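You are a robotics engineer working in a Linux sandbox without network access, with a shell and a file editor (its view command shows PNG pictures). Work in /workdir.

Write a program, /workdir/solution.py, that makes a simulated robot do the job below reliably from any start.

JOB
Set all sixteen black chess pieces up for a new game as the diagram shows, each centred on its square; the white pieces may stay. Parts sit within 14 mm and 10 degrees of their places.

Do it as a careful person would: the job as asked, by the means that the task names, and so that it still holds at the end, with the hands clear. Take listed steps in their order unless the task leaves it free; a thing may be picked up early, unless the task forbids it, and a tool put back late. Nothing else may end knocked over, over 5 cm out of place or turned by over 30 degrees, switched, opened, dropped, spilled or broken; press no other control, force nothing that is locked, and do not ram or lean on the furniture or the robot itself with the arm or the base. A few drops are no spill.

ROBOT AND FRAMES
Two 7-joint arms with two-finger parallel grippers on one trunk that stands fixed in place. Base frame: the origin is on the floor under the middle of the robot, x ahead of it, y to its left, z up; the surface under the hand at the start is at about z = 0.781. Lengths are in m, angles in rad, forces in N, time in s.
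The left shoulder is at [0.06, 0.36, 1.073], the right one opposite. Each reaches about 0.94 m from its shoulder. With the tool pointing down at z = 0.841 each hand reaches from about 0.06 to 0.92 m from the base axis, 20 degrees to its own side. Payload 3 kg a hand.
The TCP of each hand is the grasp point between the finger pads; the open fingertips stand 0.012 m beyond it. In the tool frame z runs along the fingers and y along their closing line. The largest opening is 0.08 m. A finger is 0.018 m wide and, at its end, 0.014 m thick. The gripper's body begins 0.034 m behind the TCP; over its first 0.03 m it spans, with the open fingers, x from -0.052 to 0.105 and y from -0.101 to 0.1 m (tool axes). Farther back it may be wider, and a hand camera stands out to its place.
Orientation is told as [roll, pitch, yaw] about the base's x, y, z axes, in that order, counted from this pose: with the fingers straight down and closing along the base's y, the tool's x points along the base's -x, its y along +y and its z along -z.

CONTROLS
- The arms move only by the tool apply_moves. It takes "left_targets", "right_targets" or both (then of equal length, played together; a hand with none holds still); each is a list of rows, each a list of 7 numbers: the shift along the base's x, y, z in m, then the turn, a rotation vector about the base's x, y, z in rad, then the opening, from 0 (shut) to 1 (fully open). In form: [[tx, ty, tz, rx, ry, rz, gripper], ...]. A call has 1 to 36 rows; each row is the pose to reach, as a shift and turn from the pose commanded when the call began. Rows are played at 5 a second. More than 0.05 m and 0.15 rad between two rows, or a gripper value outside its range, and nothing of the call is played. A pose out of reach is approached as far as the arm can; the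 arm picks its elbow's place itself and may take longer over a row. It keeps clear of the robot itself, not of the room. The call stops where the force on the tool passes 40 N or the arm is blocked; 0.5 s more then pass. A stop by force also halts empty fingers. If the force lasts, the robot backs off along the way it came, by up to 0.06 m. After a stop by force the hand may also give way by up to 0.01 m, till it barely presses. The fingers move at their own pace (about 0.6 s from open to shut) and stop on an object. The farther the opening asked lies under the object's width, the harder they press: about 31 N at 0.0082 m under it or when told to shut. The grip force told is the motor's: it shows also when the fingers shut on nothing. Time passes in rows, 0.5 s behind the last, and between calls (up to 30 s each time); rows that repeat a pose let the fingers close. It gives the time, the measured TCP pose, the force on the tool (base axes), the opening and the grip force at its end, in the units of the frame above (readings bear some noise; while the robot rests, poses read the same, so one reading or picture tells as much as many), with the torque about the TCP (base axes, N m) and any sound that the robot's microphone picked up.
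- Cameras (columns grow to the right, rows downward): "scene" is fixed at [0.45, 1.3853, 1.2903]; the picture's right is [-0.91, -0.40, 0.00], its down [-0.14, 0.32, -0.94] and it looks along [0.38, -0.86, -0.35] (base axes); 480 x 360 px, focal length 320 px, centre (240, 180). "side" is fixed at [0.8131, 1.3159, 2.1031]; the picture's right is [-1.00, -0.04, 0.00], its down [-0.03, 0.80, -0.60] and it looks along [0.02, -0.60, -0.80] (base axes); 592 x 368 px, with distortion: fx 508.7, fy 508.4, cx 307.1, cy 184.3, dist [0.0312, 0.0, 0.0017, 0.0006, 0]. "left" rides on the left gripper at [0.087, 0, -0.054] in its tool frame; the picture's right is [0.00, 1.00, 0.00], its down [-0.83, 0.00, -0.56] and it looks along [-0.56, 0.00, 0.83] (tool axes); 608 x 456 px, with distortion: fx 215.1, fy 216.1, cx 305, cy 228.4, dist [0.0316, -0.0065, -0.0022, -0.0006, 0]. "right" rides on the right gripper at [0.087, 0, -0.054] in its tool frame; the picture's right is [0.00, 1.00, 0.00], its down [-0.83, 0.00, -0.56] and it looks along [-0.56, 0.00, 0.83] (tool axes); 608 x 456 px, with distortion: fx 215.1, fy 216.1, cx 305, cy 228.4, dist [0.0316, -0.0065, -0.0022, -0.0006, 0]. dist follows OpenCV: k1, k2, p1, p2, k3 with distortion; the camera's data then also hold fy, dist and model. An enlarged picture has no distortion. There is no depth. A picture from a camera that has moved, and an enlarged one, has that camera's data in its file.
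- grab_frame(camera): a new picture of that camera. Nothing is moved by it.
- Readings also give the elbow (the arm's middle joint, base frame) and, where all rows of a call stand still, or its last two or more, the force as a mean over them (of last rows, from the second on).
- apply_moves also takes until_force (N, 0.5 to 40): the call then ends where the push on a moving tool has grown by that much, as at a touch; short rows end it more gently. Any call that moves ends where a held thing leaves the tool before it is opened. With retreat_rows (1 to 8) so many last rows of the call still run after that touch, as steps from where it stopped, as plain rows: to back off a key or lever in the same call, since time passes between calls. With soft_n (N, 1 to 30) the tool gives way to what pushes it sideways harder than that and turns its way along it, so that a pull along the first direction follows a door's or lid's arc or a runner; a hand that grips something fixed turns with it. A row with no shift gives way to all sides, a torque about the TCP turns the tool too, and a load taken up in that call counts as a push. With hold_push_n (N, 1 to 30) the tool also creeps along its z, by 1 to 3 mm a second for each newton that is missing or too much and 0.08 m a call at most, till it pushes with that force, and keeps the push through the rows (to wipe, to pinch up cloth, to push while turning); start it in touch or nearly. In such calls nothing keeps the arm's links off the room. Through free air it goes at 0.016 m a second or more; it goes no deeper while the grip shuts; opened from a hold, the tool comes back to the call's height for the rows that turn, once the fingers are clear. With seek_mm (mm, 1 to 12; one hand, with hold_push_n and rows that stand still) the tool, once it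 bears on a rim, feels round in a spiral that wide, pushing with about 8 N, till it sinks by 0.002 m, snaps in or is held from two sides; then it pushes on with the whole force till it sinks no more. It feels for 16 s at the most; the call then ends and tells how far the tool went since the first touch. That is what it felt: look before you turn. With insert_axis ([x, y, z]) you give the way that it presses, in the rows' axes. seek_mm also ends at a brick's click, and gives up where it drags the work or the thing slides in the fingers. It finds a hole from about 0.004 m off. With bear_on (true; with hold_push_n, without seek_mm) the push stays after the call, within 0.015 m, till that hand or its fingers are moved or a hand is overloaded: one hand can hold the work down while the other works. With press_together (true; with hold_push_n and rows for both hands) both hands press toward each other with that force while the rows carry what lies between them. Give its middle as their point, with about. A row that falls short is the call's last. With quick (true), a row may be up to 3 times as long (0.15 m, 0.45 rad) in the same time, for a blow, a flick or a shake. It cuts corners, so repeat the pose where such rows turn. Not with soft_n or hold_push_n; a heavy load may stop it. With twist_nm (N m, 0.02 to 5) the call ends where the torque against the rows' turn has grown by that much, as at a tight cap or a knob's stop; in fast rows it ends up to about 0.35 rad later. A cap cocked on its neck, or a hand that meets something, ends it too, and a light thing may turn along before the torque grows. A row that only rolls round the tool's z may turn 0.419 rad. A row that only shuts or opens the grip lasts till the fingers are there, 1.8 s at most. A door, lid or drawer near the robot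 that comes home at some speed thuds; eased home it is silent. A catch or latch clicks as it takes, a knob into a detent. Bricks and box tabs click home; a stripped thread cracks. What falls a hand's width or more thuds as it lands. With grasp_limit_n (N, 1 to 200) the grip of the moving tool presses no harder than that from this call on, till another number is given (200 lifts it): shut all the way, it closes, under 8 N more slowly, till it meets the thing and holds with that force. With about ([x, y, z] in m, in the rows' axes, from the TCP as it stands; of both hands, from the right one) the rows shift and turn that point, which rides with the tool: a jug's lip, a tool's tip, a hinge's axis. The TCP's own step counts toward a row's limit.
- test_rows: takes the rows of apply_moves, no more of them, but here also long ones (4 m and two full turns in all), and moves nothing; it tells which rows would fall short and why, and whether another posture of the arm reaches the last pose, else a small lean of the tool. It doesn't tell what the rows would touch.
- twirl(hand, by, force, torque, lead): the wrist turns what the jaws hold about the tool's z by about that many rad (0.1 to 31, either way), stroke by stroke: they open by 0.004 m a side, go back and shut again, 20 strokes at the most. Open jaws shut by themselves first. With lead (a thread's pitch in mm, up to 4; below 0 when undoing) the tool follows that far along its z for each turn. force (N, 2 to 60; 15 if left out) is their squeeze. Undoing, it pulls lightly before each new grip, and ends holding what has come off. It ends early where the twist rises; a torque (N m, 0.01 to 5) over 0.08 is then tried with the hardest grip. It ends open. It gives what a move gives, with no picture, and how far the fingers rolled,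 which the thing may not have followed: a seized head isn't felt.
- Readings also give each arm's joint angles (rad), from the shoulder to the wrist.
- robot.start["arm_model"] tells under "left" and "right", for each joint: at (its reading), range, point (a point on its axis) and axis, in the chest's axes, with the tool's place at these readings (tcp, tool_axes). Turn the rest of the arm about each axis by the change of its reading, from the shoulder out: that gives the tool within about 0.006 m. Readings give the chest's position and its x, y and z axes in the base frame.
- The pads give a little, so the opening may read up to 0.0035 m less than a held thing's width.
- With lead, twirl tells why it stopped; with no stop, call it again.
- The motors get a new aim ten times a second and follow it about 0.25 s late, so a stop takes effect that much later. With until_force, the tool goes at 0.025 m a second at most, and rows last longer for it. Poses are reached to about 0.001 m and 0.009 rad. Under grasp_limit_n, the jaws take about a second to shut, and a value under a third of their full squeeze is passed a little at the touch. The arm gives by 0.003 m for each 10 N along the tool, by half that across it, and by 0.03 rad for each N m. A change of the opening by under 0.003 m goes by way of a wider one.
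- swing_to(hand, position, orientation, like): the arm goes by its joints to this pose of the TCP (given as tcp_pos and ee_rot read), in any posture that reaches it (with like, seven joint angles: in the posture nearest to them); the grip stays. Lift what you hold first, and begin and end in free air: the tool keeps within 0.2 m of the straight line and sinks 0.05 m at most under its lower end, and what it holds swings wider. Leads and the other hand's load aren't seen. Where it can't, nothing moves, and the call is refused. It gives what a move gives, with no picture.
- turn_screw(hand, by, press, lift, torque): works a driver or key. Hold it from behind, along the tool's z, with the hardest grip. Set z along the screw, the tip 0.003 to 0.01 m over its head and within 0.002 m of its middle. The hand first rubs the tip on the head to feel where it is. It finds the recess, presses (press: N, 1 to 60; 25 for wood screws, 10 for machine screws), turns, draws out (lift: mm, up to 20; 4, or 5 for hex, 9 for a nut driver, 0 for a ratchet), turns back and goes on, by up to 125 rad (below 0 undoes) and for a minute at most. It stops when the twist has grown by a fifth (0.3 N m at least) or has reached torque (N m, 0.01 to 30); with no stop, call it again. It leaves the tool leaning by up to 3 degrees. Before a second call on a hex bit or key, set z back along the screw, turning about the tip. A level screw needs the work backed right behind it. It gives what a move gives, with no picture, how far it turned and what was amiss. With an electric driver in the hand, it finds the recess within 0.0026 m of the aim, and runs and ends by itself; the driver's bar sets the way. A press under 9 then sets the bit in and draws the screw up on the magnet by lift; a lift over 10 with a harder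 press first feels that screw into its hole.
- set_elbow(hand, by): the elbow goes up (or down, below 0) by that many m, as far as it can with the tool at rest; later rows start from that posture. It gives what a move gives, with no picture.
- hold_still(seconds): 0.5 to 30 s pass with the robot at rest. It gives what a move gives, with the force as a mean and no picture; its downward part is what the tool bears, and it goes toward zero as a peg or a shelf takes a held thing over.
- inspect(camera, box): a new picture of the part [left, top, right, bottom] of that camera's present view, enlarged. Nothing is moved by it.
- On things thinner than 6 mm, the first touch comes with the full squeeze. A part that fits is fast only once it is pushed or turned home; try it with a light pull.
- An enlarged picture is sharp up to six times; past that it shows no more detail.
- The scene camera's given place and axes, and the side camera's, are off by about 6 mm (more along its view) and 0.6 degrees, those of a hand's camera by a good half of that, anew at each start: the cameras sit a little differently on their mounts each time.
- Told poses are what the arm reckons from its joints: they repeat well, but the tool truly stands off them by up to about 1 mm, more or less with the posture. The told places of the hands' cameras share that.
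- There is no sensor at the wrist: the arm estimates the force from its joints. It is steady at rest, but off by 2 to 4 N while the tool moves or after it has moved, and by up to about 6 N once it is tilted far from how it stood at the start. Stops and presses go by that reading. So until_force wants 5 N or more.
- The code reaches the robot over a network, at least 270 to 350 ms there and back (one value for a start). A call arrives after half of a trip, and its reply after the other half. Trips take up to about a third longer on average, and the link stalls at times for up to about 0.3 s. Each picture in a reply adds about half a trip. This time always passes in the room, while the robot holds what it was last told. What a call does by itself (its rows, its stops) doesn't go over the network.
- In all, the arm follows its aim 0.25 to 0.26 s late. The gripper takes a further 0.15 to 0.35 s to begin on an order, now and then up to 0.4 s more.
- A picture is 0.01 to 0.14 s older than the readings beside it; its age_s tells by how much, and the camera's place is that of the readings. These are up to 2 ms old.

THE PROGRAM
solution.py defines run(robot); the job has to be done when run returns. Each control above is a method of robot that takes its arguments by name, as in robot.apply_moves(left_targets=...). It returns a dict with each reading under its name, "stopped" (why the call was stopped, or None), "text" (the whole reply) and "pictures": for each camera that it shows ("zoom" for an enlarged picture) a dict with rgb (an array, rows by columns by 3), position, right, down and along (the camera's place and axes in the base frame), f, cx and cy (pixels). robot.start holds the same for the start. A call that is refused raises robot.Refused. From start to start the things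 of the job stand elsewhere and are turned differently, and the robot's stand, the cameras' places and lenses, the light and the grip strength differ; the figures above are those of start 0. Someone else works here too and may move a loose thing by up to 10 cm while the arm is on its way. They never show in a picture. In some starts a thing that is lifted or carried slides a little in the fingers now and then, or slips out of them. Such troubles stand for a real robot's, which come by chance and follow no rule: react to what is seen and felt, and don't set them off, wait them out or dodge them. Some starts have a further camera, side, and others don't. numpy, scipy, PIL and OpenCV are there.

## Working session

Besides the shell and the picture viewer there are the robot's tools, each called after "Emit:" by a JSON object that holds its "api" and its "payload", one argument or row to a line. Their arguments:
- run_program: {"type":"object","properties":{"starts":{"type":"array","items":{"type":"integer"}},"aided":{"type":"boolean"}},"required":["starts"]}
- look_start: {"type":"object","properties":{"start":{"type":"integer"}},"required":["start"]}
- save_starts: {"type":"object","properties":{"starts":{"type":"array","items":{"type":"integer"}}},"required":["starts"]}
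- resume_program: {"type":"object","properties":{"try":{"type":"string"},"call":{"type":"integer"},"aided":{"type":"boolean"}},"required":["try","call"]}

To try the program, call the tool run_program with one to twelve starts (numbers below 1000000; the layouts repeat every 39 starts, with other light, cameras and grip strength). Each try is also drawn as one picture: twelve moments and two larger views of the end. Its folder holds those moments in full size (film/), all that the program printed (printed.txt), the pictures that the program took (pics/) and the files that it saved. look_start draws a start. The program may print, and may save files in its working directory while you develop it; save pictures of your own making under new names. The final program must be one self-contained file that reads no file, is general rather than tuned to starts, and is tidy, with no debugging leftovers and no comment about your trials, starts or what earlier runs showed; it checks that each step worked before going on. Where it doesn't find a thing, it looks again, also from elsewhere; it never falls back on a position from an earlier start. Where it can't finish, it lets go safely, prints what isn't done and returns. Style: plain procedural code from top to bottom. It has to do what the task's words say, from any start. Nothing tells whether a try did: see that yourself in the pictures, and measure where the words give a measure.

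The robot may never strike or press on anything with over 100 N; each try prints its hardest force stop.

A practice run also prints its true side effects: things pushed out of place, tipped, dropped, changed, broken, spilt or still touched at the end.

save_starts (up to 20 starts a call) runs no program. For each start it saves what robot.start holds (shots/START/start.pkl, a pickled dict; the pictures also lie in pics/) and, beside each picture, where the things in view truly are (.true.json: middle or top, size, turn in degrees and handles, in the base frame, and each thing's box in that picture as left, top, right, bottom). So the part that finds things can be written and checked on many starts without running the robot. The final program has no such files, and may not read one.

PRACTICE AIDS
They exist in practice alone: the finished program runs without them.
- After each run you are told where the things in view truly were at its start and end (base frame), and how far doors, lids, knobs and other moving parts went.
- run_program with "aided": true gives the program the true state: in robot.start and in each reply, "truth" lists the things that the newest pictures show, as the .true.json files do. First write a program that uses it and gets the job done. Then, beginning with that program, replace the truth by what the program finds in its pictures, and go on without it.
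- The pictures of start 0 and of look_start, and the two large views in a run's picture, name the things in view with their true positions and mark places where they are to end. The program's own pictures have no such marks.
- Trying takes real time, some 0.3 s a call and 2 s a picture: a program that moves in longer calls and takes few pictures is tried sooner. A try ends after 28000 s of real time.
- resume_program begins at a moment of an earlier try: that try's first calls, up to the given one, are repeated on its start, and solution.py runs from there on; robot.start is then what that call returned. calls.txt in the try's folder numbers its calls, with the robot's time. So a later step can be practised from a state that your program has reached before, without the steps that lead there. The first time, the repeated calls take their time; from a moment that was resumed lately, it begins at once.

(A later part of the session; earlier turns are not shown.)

Emit:
{"api": "run_program", "payload": {
  "starts": [40,43,45,47,52,57,59,60,62,64,65,76],
  "aided": true
}}

```text
start 40: the program ran to its end; ended at 505 s after 215 calls; force stops 0; side effects: none; picture: runs/016_start40/film.png
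truly, at the start (base frame, m): black rook middle [0.799, 0.089, 0.818], turned -124.0 degrees; black knight middle [0.791, 0.163, 0.82], turned -23.0 degrees; black bishop middle [0.839, 0.026, 0.824], turned 16.0 degrees; black queen middle [0.839, -0.025, 0.829], turned -102.0 degrees; black king middle [0.593, 0.133, 0.834], turned -84.0 degrees; black bishop middle [0.671, -0.058, 0.824], turned -45.0 degrees; black knight middle [0.702, -0.12, 0.82], turned -26.0 degrees; black rook middle [0.584, -0.049, 0.818], turned 135.0 degrees; black pawn middle [0.692, 0.262, 0.791], turned 169.0 degrees; black pawn middle [0.687, 0.167, 0.813], turned 31.0 degrees; black pawn middle [0.705, 0.089, 0.813], turned -97.0 degrees; black pawn middle [0.713, 0.041, 0.813], turned -71.0 degrees; black pawn middle [0.783, -0.035, 0.813], turned -88.0 degrees; black pawn middle [0.75, -0.197, 0.813], turned 114.0 degrees; black pawn middle [0.775, -0.134, 0.813], turned -65.0 degrees; black pawn middle [0.703, -0.187, 0.813], turned -23.0 degrees
truly, at the end (base frame, m): black rook middle [0.611, 0.187, 0.818], turned 146.0 degrees; black knight middle [0.612, 0.137, 0.82], turned 89.0 degrees; black bishop middle [0.611, 0.079, 0.824], turned -74.0 degrees; black queen middle [0.611, 0.028, 0.829], turned -147.0 degrees; black king middle [0.612, -0.026, 0.834], turned -84.0 degrees; black bishop middle [0.611, -0.083, 0.824], turned -45.0 degrees; black knight middle [0.612, -0.131, 0.82], turned 92.0 degrees; black rook middle [0.613, -0.194, 0.818], turned 121.0 degrees; black pawn middle [0.666, 0.026, 0.813], turned 9.0 degrees; black pawn middle [0.665, 0.187, 0.813], turned 32.0 degrees; black pawn middle [0.665, 0.135, 0.813], turned -97.0 degrees; black pawn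 middle [0.664, 0.079, 0.813], turned -72.0 degrees; black pawn middle [0.666, -0.027, 0.813], turned 17.0 degrees; black pawn middle [0.666, -0.188, 0.813], turned 114.0 degrees; black pawn middle [0.667, -0.08, 0.813], turned -65.0 degrees; black pawn middle [0.668, -0.132, 0.814], turned -23.0 degrees
All sixteen black pieces stand on their squares.
surveys 2 moves 18 failed 0 sounds 0 stops 0 elbow 1.1289 swings 0

start 43: the program ran to its end; ended at 544 s after 231 calls; force stops 0; side effects: none; picture: runs/016_start43/film.png
truly, at the start (base frame, m): black rook middle [0.805, 0.213, 0.818], turned 144.0 degrees; black knight middle [0.8, 0.284, 0.82], turned 107.0 degrees; black bishop middle [0.813, 0.124, 0.824], turned -8.0 degrees; black queen middle [0.859, 0.042, 0.829], turned 40.0 degrees; black king middle [0.52, 0.208, 0.793], turned -98.0 degrees; black bishop middle [0.685, 0.029, 0.824], turned -175.0 degrees; black knight middle [0.701, -0.042, 0.82], turned -1.0 degrees; black rook middle [0.642, 0.1, 0.818], turned -74.0 degrees; black pawn middle [0.735, 0.357, 0.791], turned -179.0 degrees; black pawn middle [0.692, 0.25, 0.813], turned 56.0 degrees; black pawn middle [0.719, 0.175, 0.813], turned -89.0 degrees; black pawn middle [0.719, 0.127, 0.813], turned -91.0 degrees; black pawn middle [0.779, 0.07, 0.813], turned -62.0 degrees; black pawn middle [0.788, -0.11, 0.813], turned 81.0 degrees; black pawn middle [0.753, -0.043, 0.813], turned -107.0 degrees; black pawn middle [0.706, -0.101, 0.813], turned -84.0 degrees
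truly, at the end (base frame, m): black rook middle [0.61, 0.287, 0.818], turned 99.0 degrees; black knight middle [0.611, 0.235, 0.82], turned 89.0 degrees; black bishop middle [0.612, 0.181, 0.824], turned 67.0 degrees; black queen middle [0.612, 0.124, 0.829], turned -35.0 degrees; black king middle [0.612, 0.073, 0.834], turned -95.0 degrees; black bishop middle [0.611, 0.019, 0.824], turned -175.0 degrees; black knight middle [0.612, -0.032, 0.82], turned 91.0 degrees; black rook middle [0.612, -0.091, 0.818], turned -74.0 degrees; black pawn middle [0.665, 0.072, 0.813], turned -162.0 degrees; black pawn middle [0.664, 0.288, 0.813], turned 56.0 degrees; black pawn middle [0.664, 0.234, 0.813], turned -89.0 degrees; black pawn middle [0.666, 0.181, 0.813], turned -46.0 degrees; black pawn middle [0.665, 0.125, 0.813], turned -31.0 degrees; black pawn middle [0.667, -0.09, 0.813], turned 80.0 degrees; black pawn middle [0.666, 0.019, 0.813], turned -106.0 degrees; black pawn middle [0.668, -0.034, 0.814], turned -84.0 degrees
All sixteen black pieces stand on their squares.
surveys 2 moves 19 failed 0 sounds 0 stops 1 elbow 1.1331 swings 0

start 45: the program ran to its end; ended at 545 s after 220 calls; force stops 0; side effects: none; picture: runs/016_start45/film.png
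truly, at the start (base frame, m): black rook middle [0.778, 0.172, 0.818], turned -80.0 degrees; black knight middle [0.789, 0.262, 0.82], turned -107.0 degrees; black bishop middle [0.843, 0.117, 0.824], turned 11.0 degrees; black queen middle [0.839, 0.058, 0.829], turned -87.0 degrees; black king middle [0.611, 0.221, 0.834], turned -88.0 degrees; black bishop middle [0.661, 0.033, 0.824], turned -84.0 degrees; black knight middle [0.694, -0.042, 0.82], turned -163.0 degrees; black rook middle [0.544, 0.043, 0.793], turned -109.0 degrees; black pawn middle [0.697, 0.312, 0.813], turned -156.0 degrees; black pawn middle [0.724, 0.258, 0.813], turned -13.0 degrees; black pawn middle [0.714, 0.185, 0.813], turned 133.0 degrees; black pawn middle [0.714, 0.127, 0.813], turned -91.0 degrees; black pawn middle [0.78, 0.093, 0.813], turned -98.0 degrees; black pawn middle [0.792, -0.162, 0.791], turned -26.0 degrees; black pawn middle [0.751, -0.041, 0.813], turned 88.0 degrees; black pawn middle [0.693, -0.107, 0.813], turned -159.0 degrees
truly, at the end (base frame, m): black rook middle [0.61, 0.288, 0.818], turned -96.0 degrees; black knight middle [0.611, 0.237, 0.82], turned 89.0 degrees; black bishop middle [0.61, 0.18, 0.824], turned -63.0 degrees; black queen middle [0.609, 0.126, 0.829], turned -178.0 degrees; black king middle [0.612, 0.073, 0.834], turned -88.0 degrees; black bishop middle [0.612, 0.02, 0.824], turned -84.0 degrees; black knight middle [0.611, -0.033, 0.82], turned 91.0 degrees; black rook middle [0.613, -0.088, 0.818], turned -59.0 degrees; black pawn middle [0.664, 0.288, 0.813], turned -156.0 degrees; black pawn middle [0.665, 0.234, 0.813], turned -13.0 degrees; black pawn middle [0.665, 0.179, 0.813], turned 133.0 degrees; black pawn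 middle [0.664, 0.126, 0.813], turned -90.0 degrees; black pawn middle [0.665, 0.073, 0.813], turned -83.0 degrees; black pawn middle [0.665, 0.02, 0.813], turned -140.0 degrees; black pawn middle [0.667, -0.032, 0.814], turned 88.0 degrees; black pawn middle [0.664, -0.089, 0.813], turned -159.0 degrees
All sixteen black pieces stand on their squares.
surveys 2 moves 18 failed 0 sounds 0 stops 1 elbow 1.144 swings 0

start 47: the program ran to its end; ended at 586 s after 247 calls; force stops 0; side effects: none; picture: runs/016_start47/film.png
truly, at the start (base frame, m): black rook middle [0.833, 0.159, 0.818], turned -161.0 degrees; black knight middle [0.853, 0.241, 0.82], turned -81.0 degrees; black bishop middle [0.893, 0.059, 0.824], turned 36.0 degrees; black queen middle [0.88, 0.0, 0.829], turned -4.0 degrees; black king middle [0.682, 0.215, 0.834], turned -123.0 degrees; black bishop middle [0.719, -0.042, 0.824], turned -72.0 degrees; black knight middle [0.768, -0.099, 0.82], turned 20.0 degrees; black rook middle [0.65, -0.001, 0.818], turned -63.0 degrees; black pawn middle [0.776, 0.248, 0.813], turned -87.0 degrees; black pawn middle [0.758, 0.185, 0.813], turned -68.0 degrees; black pawn middle [0.737, 0.112, 0.813], turned 104.0 degrees; black pawn middle [0.791, 0.094, 0.813], turned -10.0 degrees; black pawn middle [0.828, 0.028, 0.813], turned -75.0 degrees; black pawn middle [0.838, -0.151, 0.813], turned -17.0 degrees; black pawn middle [0.819, -0.085, 0.813], turned -74.0 degrees; black pawn middle [0.739, -0.161, 0.813], turned 77.0 degrees
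truly, at the end (base frame, m): black rook middle [0.66, 0.24, 0.818], turned 109.0 degrees; black knight middle [0.661, 0.188, 0.82], turned 86.0 degrees; black bishop middle [0.662, 0.132, 0.824], turned -99.0 degrees; black queen middle [0.661, 0.079, 0.829], turned -109.0 degrees; black king middle [0.661, 0.022, 0.834], turned -123.0 degrees; black bishop middle [0.661, -0.033, 0.824], turned -73.0 degrees; black knight middle [0.66, -0.085, 0.82], turned 85.0 degrees; black rook middle [0.661, -0.139, 0.818], turned -48.0 degrees; black pawn middle [0.716, 0.239, 0.813], turned -86.0 degrees; black pawn middle [0.717, 0.185, 0.813], turned -69.0 degrees; black pawn middle [0.715, 0.132, 0.813], turned 102.0 degrees; black pawn middle [0.716, 0.076, 0.813], turned -25.0 degrees; black pawn middle [0.714, 0.022, 0.813], turned -165.0 degrees; black pawn middle [0.713, -0.088, 0.814], turned 103.0 degrees; black pawn middle [0.714, -0.031, 0.813], turned 31.0 degrees; black pawn middle [0.715, -0.14, 0.813], turned 78.0 degrees
All sixteen black pieces stand on their squares.
surveys 3 moves 18 failed 1 sounds 0 stops 1 elbow 1.0659 swings 1

start 52: the program ran to its end; ended at 592 s after 245 calls; force stops 1, the hardest at 40 N; side effects: none; picture: runs/016_start52/film.png
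truly, at the start (base frame, m): black rook middle [0.768, 0.06, 0.818], turned 93.0 degrees; black knight middle [0.786, 0.284, 0.797], turned 33.0 degrees; black bishop middle [0.818, 0.032, 0.824], turned 8.0 degrees; black queen middle [0.838, -0.029, 0.829], turned -129.0 degrees; black king middle [0.641, 0.125, 0.834], turned 91.0 degrees; black bishop middle [0.677, -0.074, 0.824], turned -89.0 degrees; black knight middle [0.701, -0.133, 0.82], turned -19.0 degrees; black rook middle [0.613, -0.055, 0.818], turned -39.0 degrees; black pawn middle [0.708, 0.177, 0.813], turned 161.0 degrees; black pawn middle [0.723, 0.128, 0.813], turned -78.0 degrees; black pawn middle [0.699, 0.083, 0.813], turned -95.0 degrees; black pawn middle [0.705, 0.034, 0.813], turned -78.0 degrees; black pawn middle [0.783, -0.026, 0.813], turned -108.0 degrees; black pawn middle [0.785, -0.206, 0.813], turned 65.0 degrees; black pawn middle [0.766, -0.151, 0.813], turned -75.0 degrees; black pawn middle [0.719, -0.189, 0.813], turned -90.0 degrees
truly, at the end (base frame, m): black rook middle [0.61, 0.188, 0.818], turned 63.0 degrees; black knight middle [0.611, 0.138, 0.82], turned 91.0 degrees; black bishop middle [0.612, 0.079, 0.824], turned -67.0 degrees; black queen middle [0.611, 0.027, 0.829], turned -39.0 degrees; black king middle [0.611, -0.026, 0.834], turned 90.0 degrees; black bishop middle [0.611, -0.081, 0.824], turned -88.0 degrees; black knight middle [0.611, -0.132, 0.82], turned 91.0 degrees; black rook middle [0.611, -0.188, 0.818], turned -38.0 degrees; black pawn middle [0.664, 0.189, 0.813], turned 161.0 degrees; black pawn middle [0.665, 0.134, 0.813], turned -78.0 degrees; black pawn middle [0.665, 0.08, 0.813], turned -95.0 degrees; black pawn middle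 [0.665, 0.027, 0.813], turned -62.0 degrees; black pawn middle [0.664, -0.027, 0.813], turned 103.0 degrees; black pawn middle [0.667, -0.189, 0.813], turned 66.0 degrees; black pawn middle [0.666, -0.081, 0.813], turned -75.0 degrees; black pawn middle [0.667, -0.133, 0.814], turned -90.0 degrees
All sixteen black pieces stand on their squares.
surveys 3 moves 19 failed 1 sounds 0 stops 1 elbow 1.1229 swings 0

start 57: the program ran to its end; ended at 1042 s after 417 calls; force stops 0; side effects: none; picture: runs/016_start57/film.png
truly, at the start (base frame, m): black rook middle [0.781, 0.015, 0.818], turned -81.0 degrees; black knight middle [0.77, 0.142, 0.82], turned -86.0 degrees; black bishop middle [0.828, -0.034, 0.824], turned 12.0 degrees; black queen middle [0.83, -0.094, 0.829], turned -82.0 degrees; black king middle [0.594, 0.059, 0.834], turned 127.0 degrees; black bishop middle [0.681, -0.132, 0.824], turned 18.0 degrees; black knight middle [0.717, -0.182, 0.82], turned -9.0 degrees; black rook middle [0.539, -0.073, 0.794], turned 68.0 degrees; black pawn middle [0.71, 0.144, 0.813], turned -96.0 degrees; black pawn middle [0.703, 0.09, 0.813], turned -87.0 degrees; black pawn middle [0.722, 0.03, 0.813], turned -82.0 degrees; black pawn middle [0.711, -0.025, 0.813], turned -87.0 degrees; black pawn middle [0.783, -0.071, 0.813], turned -94.0 degrees; black pawn middle [0.792, -0.252, 0.813], turned -102.0 degrees; black pawn middle [0.79, -0.184, 0.813], turned -80.0 degrees; black pawn middle [0.701, -0.251, 0.813], turned -84.0 degrees
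truly, at the end (base frame, m): black rook middle [0.61, 0.136, 0.818], turned -96.0 degrees; black knight middle [0.61, 0.086, 0.82], turned 89.0 degrees; black bishop middle [0.611, 0.029, 0.824], turned -33.0 degrees; black queen middle [0.613, -0.024, 0.829], turned -112.0 degrees; black king middle [0.611, -0.077, 0.834], turned 127.0 degrees; black bishop middle [0.611, -0.132, 0.824], turned 18.0 degrees; black knight middle [0.611, -0.184, 0.82], turned 87.0 degrees; black rook middle [0.613, -0.239, 0.818], turned 122.0 degrees; black pawn middle [0.666, 0.138, 0.813], turned -96.0 degrees; black pawn middle [0.665, 0.085, 0.813], turned -87.0 degrees; black pawn middle [0.666, 0.029, 0.813], turned -82.0 degrees; black pawn middle [0.664, -0.024, 0.813], turned -87.0 degrees; black pawn middle [0.664, -0.078, 0.813], turned 100.0 degrees; black pawn middle [0.666, -0.24, 0.813], turned -102.0 degrees; black pawn middle [0.742, -0.098, 0.801], turned 50.0 degrees; black pawn middle [0.663, -0.189, 0.814], turned -84.0 degrees
Not done: a black pawn is not set on its place.
surveys 12 moves 18 failed 1 sounds 0 stops 1 elbow 1.1241 swings 5

start 59: the program ran to its end; ended at 577 s after 238 calls; force stops 0; side effects: none; picture: runs/016_start59/film.png
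truly, at the start (base frame, m): black rook middle [0.777, -0.04, 0.818], turned 64.0 degrees; black knight middle [0.788, 0.088, 0.82], turned -155.0 degrees; black bishop middle [0.832, -0.062, 0.824], turned 10.0 degrees; black queen middle [0.851, -0.125, 0.829], turned 18.0 degrees; black king middle [0.52, 0.062, 0.793], turned 97.0 degrees; black bishop middle [0.636, -0.19, 0.824], turned 128.0 degrees; black knight middle [0.714, -0.231, 0.82], turned -21.0 degrees; black rook middle [0.609, -0.135, 0.818], turned -118.0 degrees; black pawn middle [0.725, 0.098, 0.813], turned -100.0 degrees; black pawn middle [0.735, 0.036, 0.813], turned -72.0 degrees; black pawn middle [0.712, -0.026, 0.813], turned -77.0 degrees; black pawn middle [0.728, -0.071, 0.813], turned -88.0 degrees; black pawn middle [0.793, -0.123, 0.813], turned -159.0 degrees; black pawn middle [0.762, -0.362, 0.791], turned -147.0 degrees; black pawn middle [0.786, -0.26, 0.813], turned 63.0 degrees; black pawn middle [0.719, -0.312, 0.813], turned -36.0 degrees
truly, at the end (base frame, m): black rook middle [0.611, 0.088, 0.818], turned 49.0 degrees; black knight middle [0.611, 0.038, 0.82], turned 90.0 degrees; black bishop middle [0.61, -0.019, 0.824], turned -50.0 degrees; black queen middle [0.61, -0.073, 0.829], turned 108.0 degrees; black king middle [0.611, -0.127, 0.834], turned 12.0 degrees; black bishop middle [0.612, -0.183, 0.824], turned 127.0 degrees; black knight middle [0.611, -0.233, 0.82], turned 92.0 degrees; black rook middle [0.612, -0.289, 0.818], turned -118.0 degrees; black pawn middle [0.666, 0.088, 0.813], turned -100.0 degrees; black pawn middle [0.664, 0.035, 0.813], turned -57.0 degrees; black pawn middle [0.664, -0.019, 0.813], turned -77.0 degrees; black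 pawn middle [0.664, -0.073, 0.813], turned -88.0 degrees; black pawn middle [0.666, -0.126, 0.813], turned -159.0 degrees; black pawn middle [0.664, -0.289, 0.813], turned -107.0 degrees; black pawn middle [0.666, -0.181, 0.813], turned 63.0 degrees; black pawn middle [0.668, -0.237, 0.814], turned -36.0 degrees
All sixteen black pieces stand on their squares.
surveys 3 moves 19 failed 1 sounds 0 stops 1 elbow 1.1119 swings 0

start 60: the program ran to its end; ended at 538 s after 221 calls; force stops 0; side effects: none; picture: runs/016_start60/film.png
truly, at the start (base frame, m): black rook middle [0.79, 0.087, 0.818], turned -95.0 degrees; black knight middle [0.765, 0.194, 0.82], turned -86.0 degrees; black bishop middle [0.83, 0.013, 0.824], turned 2.0 degrees; black queen middle [0.843, -0.047, 0.829], turned -35.0 degrees; black king middle [0.624, 0.11, 0.834], turned 173.0 degrees; black bishop middle [0.664, -0.108, 0.824], turned -19.0 degrees; black knight middle [0.727, -0.13, 0.82], turned -14.0 degrees; black rook middle [0.537, -0.035, 0.794], turned 94.0 degrees; black pawn middle [0.707, 0.203, 0.813], turned -88.0 degrees; black pawn middle [0.727, 0.122, 0.813], turned -85.0 degrees; black pawn middle [0.73, 0.075, 0.813], turned -132.0 degrees; black pawn middle [0.705, 0.021, 0.813], turned -95.0 degrees; black pawn middle [0.776, -0.004, 0.813], turned -64.0 degrees; black pawn middle [0.771, -0.196, 0.813], turned -94.0 degrees; black pawn middle [0.778, -0.133, 0.813], turned -86.0 degrees; black pawn middle [0.73, -0.199, 0.813], turned -93.0 degrees
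truly, at the end (base frame, m): black rook middle [0.611, 0.189, 0.818], turned -156.0 degrees; black knight middle [0.611, 0.138, 0.82], turned 89.0 degrees; black bishop middle [0.611, 0.081, 0.824], turned -88.0 degrees; black queen middle [0.61, 0.028, 0.829], turned 55.0 degrees; black king middle [0.609, -0.028, 0.834], turned 173.0 degrees; black bishop middle [0.611, -0.082, 0.824], turned -18.0 degrees; black knight middle [0.611, -0.132, 0.82], turned 92.0 degrees; black rook middle [0.611, -0.191, 0.818], turned 131.0 degrees; black pawn middle [0.665, 0.189, 0.813], turned -89.0 degrees; black pawn middle [0.665, 0.134, 0.813], turned -85.0 degrees; black pawn middle [0.665, 0.081, 0.813], turned -147.0 degrees; black pawn middle [0.665, 0.027, 0.813], turned -96.0 degrees; black pawn middle [0.664, -0.027, 0.813], turned -169.0 degrees; black pawn middle [0.665, -0.135, 0.814], turned -94.0 degrees; black pawn middle [0.665, -0.081, 0.813], turned -116.0 degrees; black pawn middle [0.666, -0.188, 0.813], turned -93.0 degrees
All sixteen black pieces stand on their squares.
surveys 2 moves 18 failed 0 sounds 0 stops 1 elbow 1.119 swings 0

start 62: the program ran to its end; ended at 1399 s after 530 calls; force stops 0; side effects: none; picture: runs/016_start62/film.png
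truly, at the start (base frame, m): black rook middle [0.784, -0.026, 0.818], turned -77.0 degrees; black knight middle [0.791, 0.175, 0.792], turned -168.0 degrees; black bishop middle [0.84, -0.067, 0.824], turned 81.0 degrees; black queen middle [0.829, -0.123, 0.829], turned -80.0 degrees; black king middle [0.592, 0.035, 0.834], turned 52.0 degrees; black bishop middle [0.654, -0.194, 0.824], turned -87.0 degrees; black knight middle [0.709, -0.233, 0.82], turned -37.0 degrees; black rook middle [0.606, -0.106, 0.818], turned -101.0 degrees; black pawn middle [0.691, 0.078, 0.813], turned 151.0 degrees; black pawn middle [0.747, 0.049, 0.813], turned -143.0 degrees; black pawn middle [0.703, -0.018, 0.813], turned -65.0 degrees; black pawn middle [0.702, -0.067, 0.813], turned -96.0 degrees; black pawn middle [0.783, -0.113, 0.813], turned -90.0 degrees; black pawn middle [0.773, -0.289, 0.813], turned -97.0 degrees; black pawn middle [0.792, -0.239, 0.813], turned -70.0 degrees; black pawn middle [0.7, -0.364, 0.791], turned 168.0 degrees
truly, at the end (base frame, m): black rook middle [0.612, 0.087, 0.818], turned -93.0 degrees; black knight middle [0.547, -0.02, 0.792], turned -136.0 degrees; black bishop middle [0.612, -0.02, 0.824], turned 20.0 degrees; black queen middle [0.612, -0.072, 0.829], turned -20.0 degrees; black king middle [0.613, -0.129, 0.834], turned 52.0 degrees; black bishop middle [0.612, -0.182, 0.824], turned -87.0 degrees; black knight middle [0.612, -0.232, 0.82], turned 90.0 degrees; black rook middle [0.612, -0.29, 0.818], turned -101.0 degrees; black pawn middle [0.667, 0.088, 0.813], turned 151.0 degrees; black pawn middle [0.667, 0.034, 0.813], turned -142.0 degrees; black pawn middle [0.666, -0.02, 0.813], turned -64.0 degrees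; black pawn middle [0.665, -0.075, 0.813], turned -96.0 degrees; black pawn middle [0.667, -0.126, 0.813], turned -91.0 degrees; black pawn middle [0.668, -0.234, 0.814], turned -157.0 degrees; black pawn middle [0.665, -0.183, 0.813], turned -70.0 degrees; black pawn middle [0.667, -0.29, 0.813], turned 101.0 degrees
Not done: a black knight is not set on its place.
surveys 12 moves 32 failed 0 sounds 0 stops 0 elbow 1.1191 swings 3

start 64: the program ran to its end; ended at 700 s after 296 calls; force stops 0; side effects: none; picture: runs/016_start64/film.png
truly, at the start (base frame, m): black rook middle [0.796, 0.106, 0.818], turned 118.0 degrees; black knight middle [0.794, 0.209, 0.82], turned -149.0 degrees; black bishop middle [0.804, 0.037, 0.824], turned 125.0 degrees; black queen middle [0.842, -0.047, 0.829], turned -61.0 degrees; black king middle [0.505, 0.105, 0.786], turned -129.0 degrees; black bishop middle [0.645, -0.084, 0.824], turned -131.0 degrees; black knight middle [0.728, -0.143, 0.82], turned 111.0 degrees; black rook middle [0.536, -0.022, 0.793], turned -114.0 degrees; black pawn middle [0.736, 0.2, 0.813], turned -87.0 degrees; black pawn middle [0.707, 0.128, 0.813], turned -88.0 degrees; black pawn middle [0.7, 0.077, 0.813], turned -91.0 degrees; black pawn middle [0.721, 0.037, 0.813], turned -88.0 degrees; black pawn middle [0.78, -0.032, 0.813], turned -82.0 degrees; black pawn middle [0.753, -0.26, 0.791], turned 166.0 degrees; black pawn middle [0.793, -0.138, 0.813], turned -114.0 degrees; black pawn middle [0.687, -0.206, 0.813], turned 176.0 degrees
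truly, at the end (base frame, m): black rook middle [0.611, -0.19, 0.818], turned 118.0 degrees; black knight middle [0.61, 0.135, 0.82], turned 90.0 degrees; black bishop middle [0.609, 0.08, 0.824], turned 50.0 degrees; black queen middle [0.609, 0.029, 0.829], turned 30.0 degrees; black king middle [0.612, -0.027, 0.834], turned -69.0 degrees; black bishop middle [0.613, -0.082, 0.824], turned -130.0 degrees; black knight middle [0.609, -0.135, 0.82], turned 86.0 degrees; black rook middle [0.611, 0.188, 0.818], turned 82.0 degrees; black pawn middle [0.666, 0.19, 0.813], turned -87.0 degrees; black pawn middle [0.665, 0.133, 0.813], turned -88.0 degrees; black pawn middle [0.667, 0.079, 0.813], turned -91.0 degrees; black pawn middle [0.666, 0.024, 0.813], turned -103.0 degrees; black pawn middle [0.663, -0.082, 0.813], turned 53.0 degrees; black pawn middle [0.666, -0.027, 0.813], turned -79.0 degrees; black pawn middle [0.661, -0.135, 0.814], turned -70.0 degrees; black pawn middle [0.666, -0.189, 0.813], turned 175.0 degrees
All sixteen black pieces stand on their squares.
surveys 3 moves 25 failed 0 sounds 0 stops 1 elbow 1.128 swings 0

start 65: the program ran to its end; ended at 515 s after 220 calls; force stops 0; side effects: none; picture: runs/016_start65/film.png
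truly, at the start (base frame, m): black rook middle [0.771, 0.063, 0.818], turned -83.0 degrees; black knight middle [0.766, 0.184, 0.82], turned -84.0 degrees; black bishop middle [0.83, 0.041, 0.824], turned 10.0 degrees; black queen middle [0.854, -0.035, 0.829], turned 42.0 degrees; black king middle [0.519, 0.125, 0.793], turned -83.0 degrees; black bishop middle [0.636, -0.059, 0.824], turned 134.0 degrees; black knight middle [0.726, -0.138, 0.82], turned 11.0 degrees; black rook middle [0.635, -0.008, 0.818], turned 18.0 degrees; black pawn middle [0.695, 0.214, 0.813], turned 170.0 degrees; black pawn middle [0.71, 0.138, 0.813], turned -82.0 degrees; black pawn middle [0.706, 0.091, 0.813], turned -77.0 degrees; black pawn middle [0.725, 0.039, 0.813], turned -84.0 degrees; black pawn middle [0.778, -0.02, 0.813], turned -102.0 degrees; black pawn middle [0.804, -0.18, 0.815], turned -128.0 degrees; black pawn middle [0.778, -0.132, 0.813], turned -90.0 degrees; black pawn middle [0.724, -0.203, 0.813], turned -87.0 degrees
truly, at the end (base frame, m): black rook middle [0.611, 0.188, 0.818], turned -143.0 degrees; black knight middle [0.611, 0.138, 0.82], turned 90.0 degrees; black bishop middle [0.61, 0.082, 0.824], turned -81.0 degrees; black queen middle [0.613, 0.028, 0.829], turned 102.0 degrees; black king middle [0.611, -0.025, 0.834], turned -162.0 degrees; black bishop middle [0.612, -0.079, 0.824], turned 134.0 degrees; black knight middle [0.612, -0.133, 0.82], turned 91.0 degrees; black rook middle [0.611, -0.187, 0.818], turned 18.0 degrees; black pawn middle [0.665, 0.188, 0.813], turned 170.0 degrees; black pawn middle [0.665, 0.134, 0.813], turned -81.0 degrees; black pawn middle [0.666, 0.081, 0.813], turned -77.0 degrees; black pawn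 middle [0.665, 0.026, 0.813], turned -84.0 degrees; black pawn middle [0.665, -0.026, 0.813], turned 123.0 degrees; black pawn middle [0.666, -0.139, 0.814], turned -125.0 degrees; black pawn middle [0.665, -0.081, 0.813], turned -74.0 degrees; black pawn middle [0.665, -0.19, 0.813], turned -87.0 degrees
All sixteen black pieces stand on their squares.
surveys 2 moves 18 failed 0 sounds 0 stops 2 elbow 1.1329 swings 0

start 76: the program ran to its end; ended at 476 s after 198 calls; force stops 0; side effects: none; picture: runs/016_start76/film.png
truly, at the start (base frame, m): black rook middle [0.766, 0.181, 0.818], turned -92.0 degrees; black knight middle [0.773, 0.309, 0.82], turned -161.0 degrees; black bishop middle [0.811, 0.139, 0.824], turned -179.0 degrees; black queen middle [0.848, 0.071, 0.829], turned -80.0 degrees; black king middle [0.524, 0.259, 0.793], turned -92.0 degrees; black bishop middle [0.633, -0.003, 0.824], turned -171.0 degrees; black knight middle [0.697, -0.024, 0.82], turned 179.0 degrees; black rook middle [0.532, 0.103, 0.793], turned 96.0 degrees; black pawn middle [0.719, 0.289, 0.813], turned -91.0 degrees; black pawn middle [0.716, 0.233, 0.813], turned -87.0 degrees; black pawn middle [0.702, 0.16, 0.813], turned -91.0 degrees; black pawn middle [0.75, 0.129, 0.813], turned -28.0 degrees; black pawn middle [0.789, 0.066, 0.813], turned -83.0 degrees; black pawn middle [0.769, -0.099, 0.813], turned -89.0 degrees; black pawn middle [0.77, -0.036, 0.813], turned -83.0 degrees; black pawn middle [0.688, -0.086, 0.813], turned -35.0 degrees
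truly, at the end (base frame, m): black rook middle [0.611, 0.288, 0.818], turned -92.0 degrees; black knight middle [0.61, 0.237, 0.82], turned 90.0 degrees; black bishop middle [0.609, 0.18, 0.824], turned 106.0 degrees; black queen middle [0.611, 0.127, 0.829], turned -170.0 degrees; black king middle [0.61, 0.071, 0.834], turned -133.0 degrees; black bishop middle [0.612, 0.018, 0.824], turned -171.0 degrees; black knight middle [0.61, -0.033, 0.82], turned 91.0 degrees; black rook middle [0.61, -0.092, 0.818], turned 15.0 degrees; black pawn middle [0.664, 0.288, 0.813], turned -91.0 degrees; black pawn middle [0.666, 0.235, 0.813], turned -87.0 degrees; black pawn middle [0.666, 0.18, 0.813], turned -91.0 degrees; black pawn middle [0.665, 0.125, 0.813], turned -28.0 degrees; black pawn middle [0.666, 0.073, 0.813], turned 22.0 degrees; black pawn middle [0.666, -0.089, 0.813], turned -89.0 degrees; black pawn middle [0.665, 0.019, 0.813], turned -8.0 degrees; black pawn middle [0.667, -0.037, 0.814], turned -34.0 degrees
All sixteen black pieces stand on their squares.
surveys 2 moves 16 failed 0 sounds 0 stops 2 elbow 1.1478 swings 0
```

```bash
cd /workdir; echo == 57; grep -v "^    q" runs/016_start57/dev.txt | awk '/STOP/{f=1} {a[NR]=$0} f&&!s{s=NR} END{for(i=s-3;i<s+8;i++)print a[i]}' | cut -c1-700; grep -E "MOVE|SURVEY" runs/016_start57/dev.txt | tail -16 | cut -c1-150; echo == 62; grep -E "MOVE|SURVEY|FAILED|knight.*TRUE" runs/016_start62/dev.txt | cut -c1-220 | head -24; echo == 52;  grep -E -B4 -A4 "STOP" runs/016_start52/dev.txt | cut -c1-330
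```

```text
== 57
[314s #136] MOVE bpawn [-11.7, -132.9, 0.0] tilt 0 square right -> [-135.0, -81.0] yaw 105>15 lean -20>-20 cost 4.5
    confirm v32 True shift [0.8 0. ] purity 0.80 stray 73 bpawn [-10.9, -132.9, 0.0] tilt 0  TRUE black pawn d [-1.3  0.3  0. ] yaw -80.0 tilt 0
    pick True err [ 0.4 -0.9 -1.8] [0.4 0.1] gap 13.7 exp 14.8 F [-0.6, -0.8, 0.7] q [-0.02  1.04  0.51  1.19 -0.88  1.16 -1.13]
[336s #143]     STOP stopped in row 20 (right hand): the held thing left the tool; the commanded pose is now the measured one
[336s #143]     travel False right stopped stopped in row 20 (right hand): the held thing left the tool; the commanded pose is now the measured one at [ 0.67  -0.131  0.843  0.327 -0.347] goal [ 0.664 -0.132  0.844  0.262 -0.349] gap 0.0 F [-1.6, -1.7, 0.6] q [-0.01  0.87  0.49  1.41 -0.36  1.31  0.23] | []
    letgo at [-129.2, -80.3, 52.4] [ 18.7 -19.9] gap 0.0 F [-1.6, -1.7, 0.6] q [-0.01  0.87  0.49  1.41 -0.36  1.31  0.23]
[339s #145]   FAILED
[369s #164] SURVEY None views 33.. board [ 0.8   -0.051  0.791 -0.001] cpu 16 black 16 todo 6
    bking [-190.1, -26.0, 0.0] tilt 0 | bqueen [30.0, -43.2, 0.0] tilt 0 | bbishop [28.0, 16.4, 0.0] tilt 0 | bknight [-29.4, 195.0, 0.0] tilt 0 az -86 | bknight [-189.3, -133.3, 0.0] tilt 0 az 98 | bbishop [-190.1, -80.8, 0.0] tilt 0 | bpawn [-137.0, 27.2, 0.0] tilt 0 | bpawn [-136.5, -135.5, 1.5] tilt 7 az -121 | bpawn [-135.3, 80.2, 0.0] tilt 0 | bpawn [-135.0, 135.5, 0.0] tilt 0 | bpawn [-134.6, 188.7, 0.0] tilt 0 | bpawn [-136.1, -188.5, 0.0] tilt 0 | brook [-189.9, 187.0, 0.0] tilt 0 | brook [-188.1, -187.7, 0.0] tilt 0 | bpawn [-17.7, -19.5, 0.0] tilt 0 | bpawn [-76.2, -59.7, 13.5] tilt 100 az 37 | wknight [82.0, 82.5, 0.0] tilt 0 az -21 | wknight [84.0, -151.0, 0.0] tilt 0 az -78 | w
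[369s #164] MOVE bknight [-189.3, -133.3, 0.0] tilt 0 az 98 square right -> [-189.0, -135.0] yaw 98>90 lean -10>-10 cost 1.3
    confirm v41 True shift [0.3 0. ] purity 0.48 stray 107 bknight [-189.0, -133.3, 0.0] tilt 0 az 98  TRUE black knight d [-0.5 -0.9  0.3] yaw 94.0 tilt 0
[369s #164] SURVEY None views 33.. board [ 0.8   -0.051  0.791 -0.001] cpu 16 black 16 todo 6
[369s #164] MOVE bknight [-189.3, -133.3, 0.0] tilt 0 az 98 square right -> [-189.0, -135.0] yaw 98>90 lean -10>-10 cost 1.3
[407s #175] MOVE bqueen [30.0, -43.2, 0.0] tilt 0 square right -> [-189.0, 27.0] yaw 165>135 lean -20>-20 cost 4.3
[428s #184] MOVE bbishop [28.0, 16.4, 0.0] tilt 0 square right -> [-189.0, 81.0] yaw 180>135 lean -20>-20 cost 5.1
[448s #193] MOVE bpawn [-17.7, -19.5, 0.0] tilt 0 square right -> [-135.0, -27.0] yaw 165>0 lean -10>-10 cost 6.2
[472s #203] MOVE bknight [-29.4, 195.0, 0.0] tilt 0 az -86 square left -> [-189.0, 135.0] yaw 94>-90 lean -10>-10 cost 6.9
[535s #235] SURVEY None views 51.. board [ 0.8   -0.051  0.791 -0.001] cpu 19 black 16 todo 1
[586s #254] SURVEY None views 59.. board [ 0.8   -0.051  0.791  0.   ] cpu 20 black 16 todo 1
[636s #273] SURVEY None views 67.. board [ 0.8   -0.051  0.791 -0.   ] cpu 22 black 16 todo 1
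[699s #294] SURVEY None views 75.. board [ 0.8   -0.051  0.791 -0.003] cpu 20 black 16 todo 1
[758s #315] SURVEY None views 83.. board [ 0.8   -0.051  0.791  0.   ] cpu 21 black 16 todo 1
[817s #336] SURVEY None views 91.. board [ 0.8   -0.051  0.791 -0.   ] cpu 19 black 16 todo 1
[876s #357] SURVEY None views 99.. board [ 0.8   -0.051  0.791 -0.002] cpu 16 black 16 todo 1
[923s #376] SURVEY None views 107.. board [ 0.8   -0.051  0.791 -0.002] cpu 19 black 16 todo 1
[980s #397] SURVEY None views 115.. board [ 0.8   -0.051  0.791 -0.   ] cpu 13 black 16 todo 1
[1026s #416] SURVEY None views 123.. board [ 0.8   -0.051  0.791 -0.002] cpu 12 black 16 todo 1
== 62
[32s #20] SURVEY None views 0.. board [ 0.8   -0.1    0.791  0.001] cpu 44 black 16 todo 16
[32s #20] MOVE bpawn [-103.9, -240.7, 3.5] tilt 100 az -85 stand right -> [-135.0, -189.0] yaw 95>-45 lean 42>-45 cost 6.0
[93s #34] MOVE bbishop [-146.2, -93.2, 0.0] tilt 0 square right -> [-189.0, -81.0] yaw -30>-30 lean -10>-10 cost 0.4
[114s #43] MOVE brook [-194.2, -5.6, 0.0] tilt 0 square right -> [-189.0, -189.0] yaw -30>-30 lean -10>-10 cost 1.2
[138s #52] MOVE bking [-209.0, 134.9, 0.0] tilt 0 square right -> [-189.0, -27.0] yaw -30>-30 lean -10>-10 cost 0.8
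[162s #61] MOVE bknight [-93.3, -131.2, 0.0] tilt 0 az -36 square right -> [-189.0, -135.0] yaw -36>90 lean -10>-10 cost 2.1
    confirm v16 True shift [-1.   0.7] purity 0.72 stray 43 bknight [-94.3, -130.5, 0.0] tilt 0 az -36  TRUE black knight d [-2.9  2.5  0.3] yaw -37.0 tilt 0
    confirm v17 True shift [0.  3.3] purity 0.69 stray 117 bknight [-189.0, -131.7, 0.0] tilt 0 az 90  TRUE black knight d [-0.6  0.2  0.3] yaw 90.0 tilt 0
[188s #71] MOVE bknight [-4.4, 249.0, 5.5] tilt 106 az 94 lie left -> [-189.0, 81.0] yaw -86>-45 lean 0>0 cost 15.5
    confirm v18 True shift [ 2.6 -2.7] purity 0.97 stray 37 bknight [-1.8, 246.3, 4.8] tilt 103 az 103  TRUE black knight d [ 0.9 -0.8 -2.8] yaw -168.0 tilt 99
    confirm v19 True shift [-1.   2.8] purity 0.94 stray 7 bknight [-169.7, 63.8, 15.3] tilt 103 az 134  TRUE black knight d [ 1.5  2.1 -2.4] yaw -136.0 tilt 99
[215s #82] MOVE bknight [-169.7, 63.8, 15.3] tilt 103 az 134 stand right -> [-81.0, -135.0] yaw 134>120 lean -48>43 cost 11.9
    confirm v20 True shift [-2.4  4. ] purity 0.93 stray 15 bknight [-172.1, 67.7, 15.3] tilt 104 az 134  TRUE black knight d [-0.8  5.9 -2.9] yaw -136.0 tilt 99
[230s #86] MOVE bknight [-172.1, 67.7, 15.3] tilt 104 az 134 lie right -> [-255.0, 135.0] yaw 134>135 lean -0>-0 cost 14.3
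    confirm v21 True shift [-0.4 -0.3] purity 0.96 stray 0 bknight [-172.5, 67.4, 15.3] tilt 104 az 134  TRUE black knight d [-1.2  5.6 -2.9] yaw -136.0 tilt 99
    confirm v22 True shift [ 1.9 -0.3] purity 0.97 stray 11 bknight [-233.7, 115.2, 5.4] tilt 105 az 134  TRUE black knight d [-0.2  5.4 -3.2] yaw -137.0 tilt 99
[251s #95] MOVE bknight [-233.7, 115.2, 5.4] tilt 105 az 134 lie right -> [-189.0, 81.0] yaw 134>135 lean -0>-0 cost 13.8
    confirm v23 True shift [-0.7  0. ] purity 0.97 stray 15 bknight [-234.4, 115.2, 5.4] tilt 105 az 134  TRUE black knight d [-0.9  5.4 -3.2] yaw -137.0 tilt 99
    confirm v24 True shift [1.3 0.7] purity 0.96 stray 0 bknight [-167.6, 61.6, 15.3] tilt 104 az 134  TRUE black knight d [-1.   6.  -2.9] yaw -136.0 tilt 99
[270s #104] MOVE bknight [-167.6, 61.6, 15.3] tilt 104 az 134 lie right -> [-255.0, 135.0] yaw 134>135 lean -0>-0 cost 14.4
    confirm v25 True shift [0.2 0.5] purity 0.96 stray 15 bknight [-167.4, 62.1, 15.3] tilt 104 az 134  TRUE black knight d [-1.1  6.3 -2.9] yaw -136.0 tilt 99
    confirm v26 True shift [3.9 1.4] purity 0.98 stray 10 bknight [-231.3, 116.5, 4.9] tilt 104 az 134  TRUE black knight d [ 0.1  4.7 -3.2] yaw -137.0 tilt 98
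[291s #113] MOVE bknight [-231.3, 116.5, 4.9] tilt 104 az 134 lie right -> [-189.0, 81.0] yaw 134>135 lean -0>-0 cost 13.6
    confirm v27 True shift [0.2 0.1] purity 0.97 stray 11 bknight [-231.0, 116.6, 5.2] tilt 105 az 134  TRUE black knight d [ 0.4  4.7 -3.4] yaw -137.0 tilt 98
== 52
[36s #20] MOVE bknight [-13.8, 255.0, 4.5] tilt 91 az 93 lie left -> [-255.0, 81.0] yaw -87>45 lean -12>-12 cost 10.8
    confirm v8 True shift [1.3 1.1] purity 0.96 stray 25 bknight [-12.6, 256.0, 4.7] tilt 92 az 93  TRUE black knight d [ 0.3  1.  -2.4] yaw 33.0 tilt 92
    pick False err [-0.2 -0.1 -0.9] [0.4 0.1] gap 0.0 exp 15.0 F [1.8, -0.2, 3.0] q [-0.04  0.96  0.24  1.33 -0.49  0.96 -1.12]
    letgo at [-14.5, 295.9, 4.2] [-87.  -11.9] gap 0.0 F [1.8, -0.2, 3.0] q [-0.04  0.96  0.24  1.33 -0.49  0.96 -1.12]
[72s #25]     STOP stopped in row 1 (left hand): the force on the tool passed its limit at 40 N (the readings are from after the 
[76s #27]   FAILED
[109s #47] SURVEY None views 9.. board [ 0.8   -0.     0.791  0.001] cpu 35 black 16 todo 16
    bqueen [37.4, -28.2, 0.0] tilt 0 | bbishop [18.2, 32.6, 0.0] tilt 0 | brook [-32.5, 60.4, 0.0] tilt 0 | bking [-158.9, 125.8, 0.0] tilt 0 | bknight [-101.0, -131.3, 0.0] tilt 0 az -20 | bbishop [-124.1, -73.7, 0.0] tilt 0 | brook [-187.4, -54.5, 0.0] tilt 0 | bknight [-55.2, 227.2, 4.7] tilt 92 az 96 | bpawn [-77.3, 128.3, 0
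    q [array([-0.48,  0.5 ,  0.75,  1.68, -0.29,  1.04, -0.8 ]), array([-0.68,  0.25,  0.23,  1.96, -0.07,  0.93, -0.42])]
--
    confirm v18 True shift [3.4 1.5] purity 0.97 stray 69 bknight [-231.0, 115.8, 4.5] tilt 92 az 137  TRUE black knight d [ 1.   0.5 -2.6] yaw 75.0 tilt 92
[162s #57] MOVE bknight [-231.0, 115.8, 4.5] tilt 92 az 137 stand right -> [-255.0, 135.0] yaw 137>150 lean -48>31 cost 7.4
    confirm v19 True shift [-1.7  0.3] purity 0.95 stray 20 bknight [-232.7, 116.1, 4.7] tilt 92 az 136  TRUE black knight d [-0.4  1.1 -2.3] yaw 75.0 tilt 92
    pick True err [ 0.6 -0.2 -0.7] [-0.1  0.2] gap 17.2 exp 16.7 F [0.3, -2.5, 0.2] q [ 0.63  1.05  0.53  1.35 -1.31  1.44 -0.76]
[188s #65]     STOP stopped in row 5 (right hand): the force on the tool changed by as much as was asked; the commanded pose now l
[188s #65]     travel False right stopped stopped in row 5 (right hand): the force on the tool changed by as much as was asked; the commanded pose now lies on the row's line, as far along as the tool got at [0.54  0.138 0.825 2.622 0.546] goal [0.539 0.138 0.824 2.618 0.549] gap 0.0172 F [0.5, -1.3, 0.6] q [-0.04  1.29  1.1   1.
    letgo at [-260.5, 138.5, 34.2] [150.2  31.3] gap 17.2 F [0.5, -1.3, 0.6] q [-0.04  1.29  1.1   1.38 -0.59  1.17 -1.66]
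    confirm v20 True shift [0.3 0.4] purity 0.84 stray 30 bknight [-254.7, 135.4, -10.0] tilt 0 az -28  TRUE black knight d [-1.5  1.  -0.8] yaw -27.0 tilt 0
[193s #69] MOVE brook [-187.4, -54.5, 0.0] tilt 0 square right -> [-189.0, -189.0] yaw 150>150 lean 10>10 cost 0.7
```

```bash
cd /workdir; ls; wc -l src/*; cat build.sh
```

```text
build.sh
cal0.py
cal9.npy
chk.py
devtail.py
dv.py
e1.py
e2.py
e3.py
e4.py
e5.py
e6.py
e7.py
e8.py
ed.py
exlib.py
exp_fall.py
exp_swing.py
exp_table.py
fl.sh
k1.py
k2.py
k3.py
k4.py
knight.npy
knights.pkl
kshape.pkl
m.png
mont.py
mv.py
o1.py
o1.txt
ortho.py
p1.py
p2.py
p3.py
pics
prof.py
q1.py
q10.py
q11.py
q12.py
q13.py
q14.py
q15.py
q16.py
q17.py
q18.py
q19.py
q2.py
q20.py
q21.py
q22.py
q23.py
q24.py
q25.py
q3.py
q4.py
q5.py
q6.py
q7.py
q8.py
q9.py
runs
shots
solution.py
src
src_v1
src_v2
src_v3
src_v4
st.py
start0
t1.py
t10.py
t11.py
t12.py
t13.py
t14.py
t15.py
t16.py
t2.py
t3.py
t4.py
t5.py
t6.py
t7.py
t8.py
t9.py
tr.py
unused.py
v
view.py
  175 src/a_base.py
   68 src/b_calib.py
  125 src/c_shapes.py
  348 src/d_detect.py
   60 src/e_arm.py
  397 src/f_plan.py
  297 src/g_act.py
 1470 total
#!/bin/bash
cd /workdir; cat src/*.py > solution.py; [ "$1" = final ] || cat devtail.py >> solution.py; python -c "import solution"
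```

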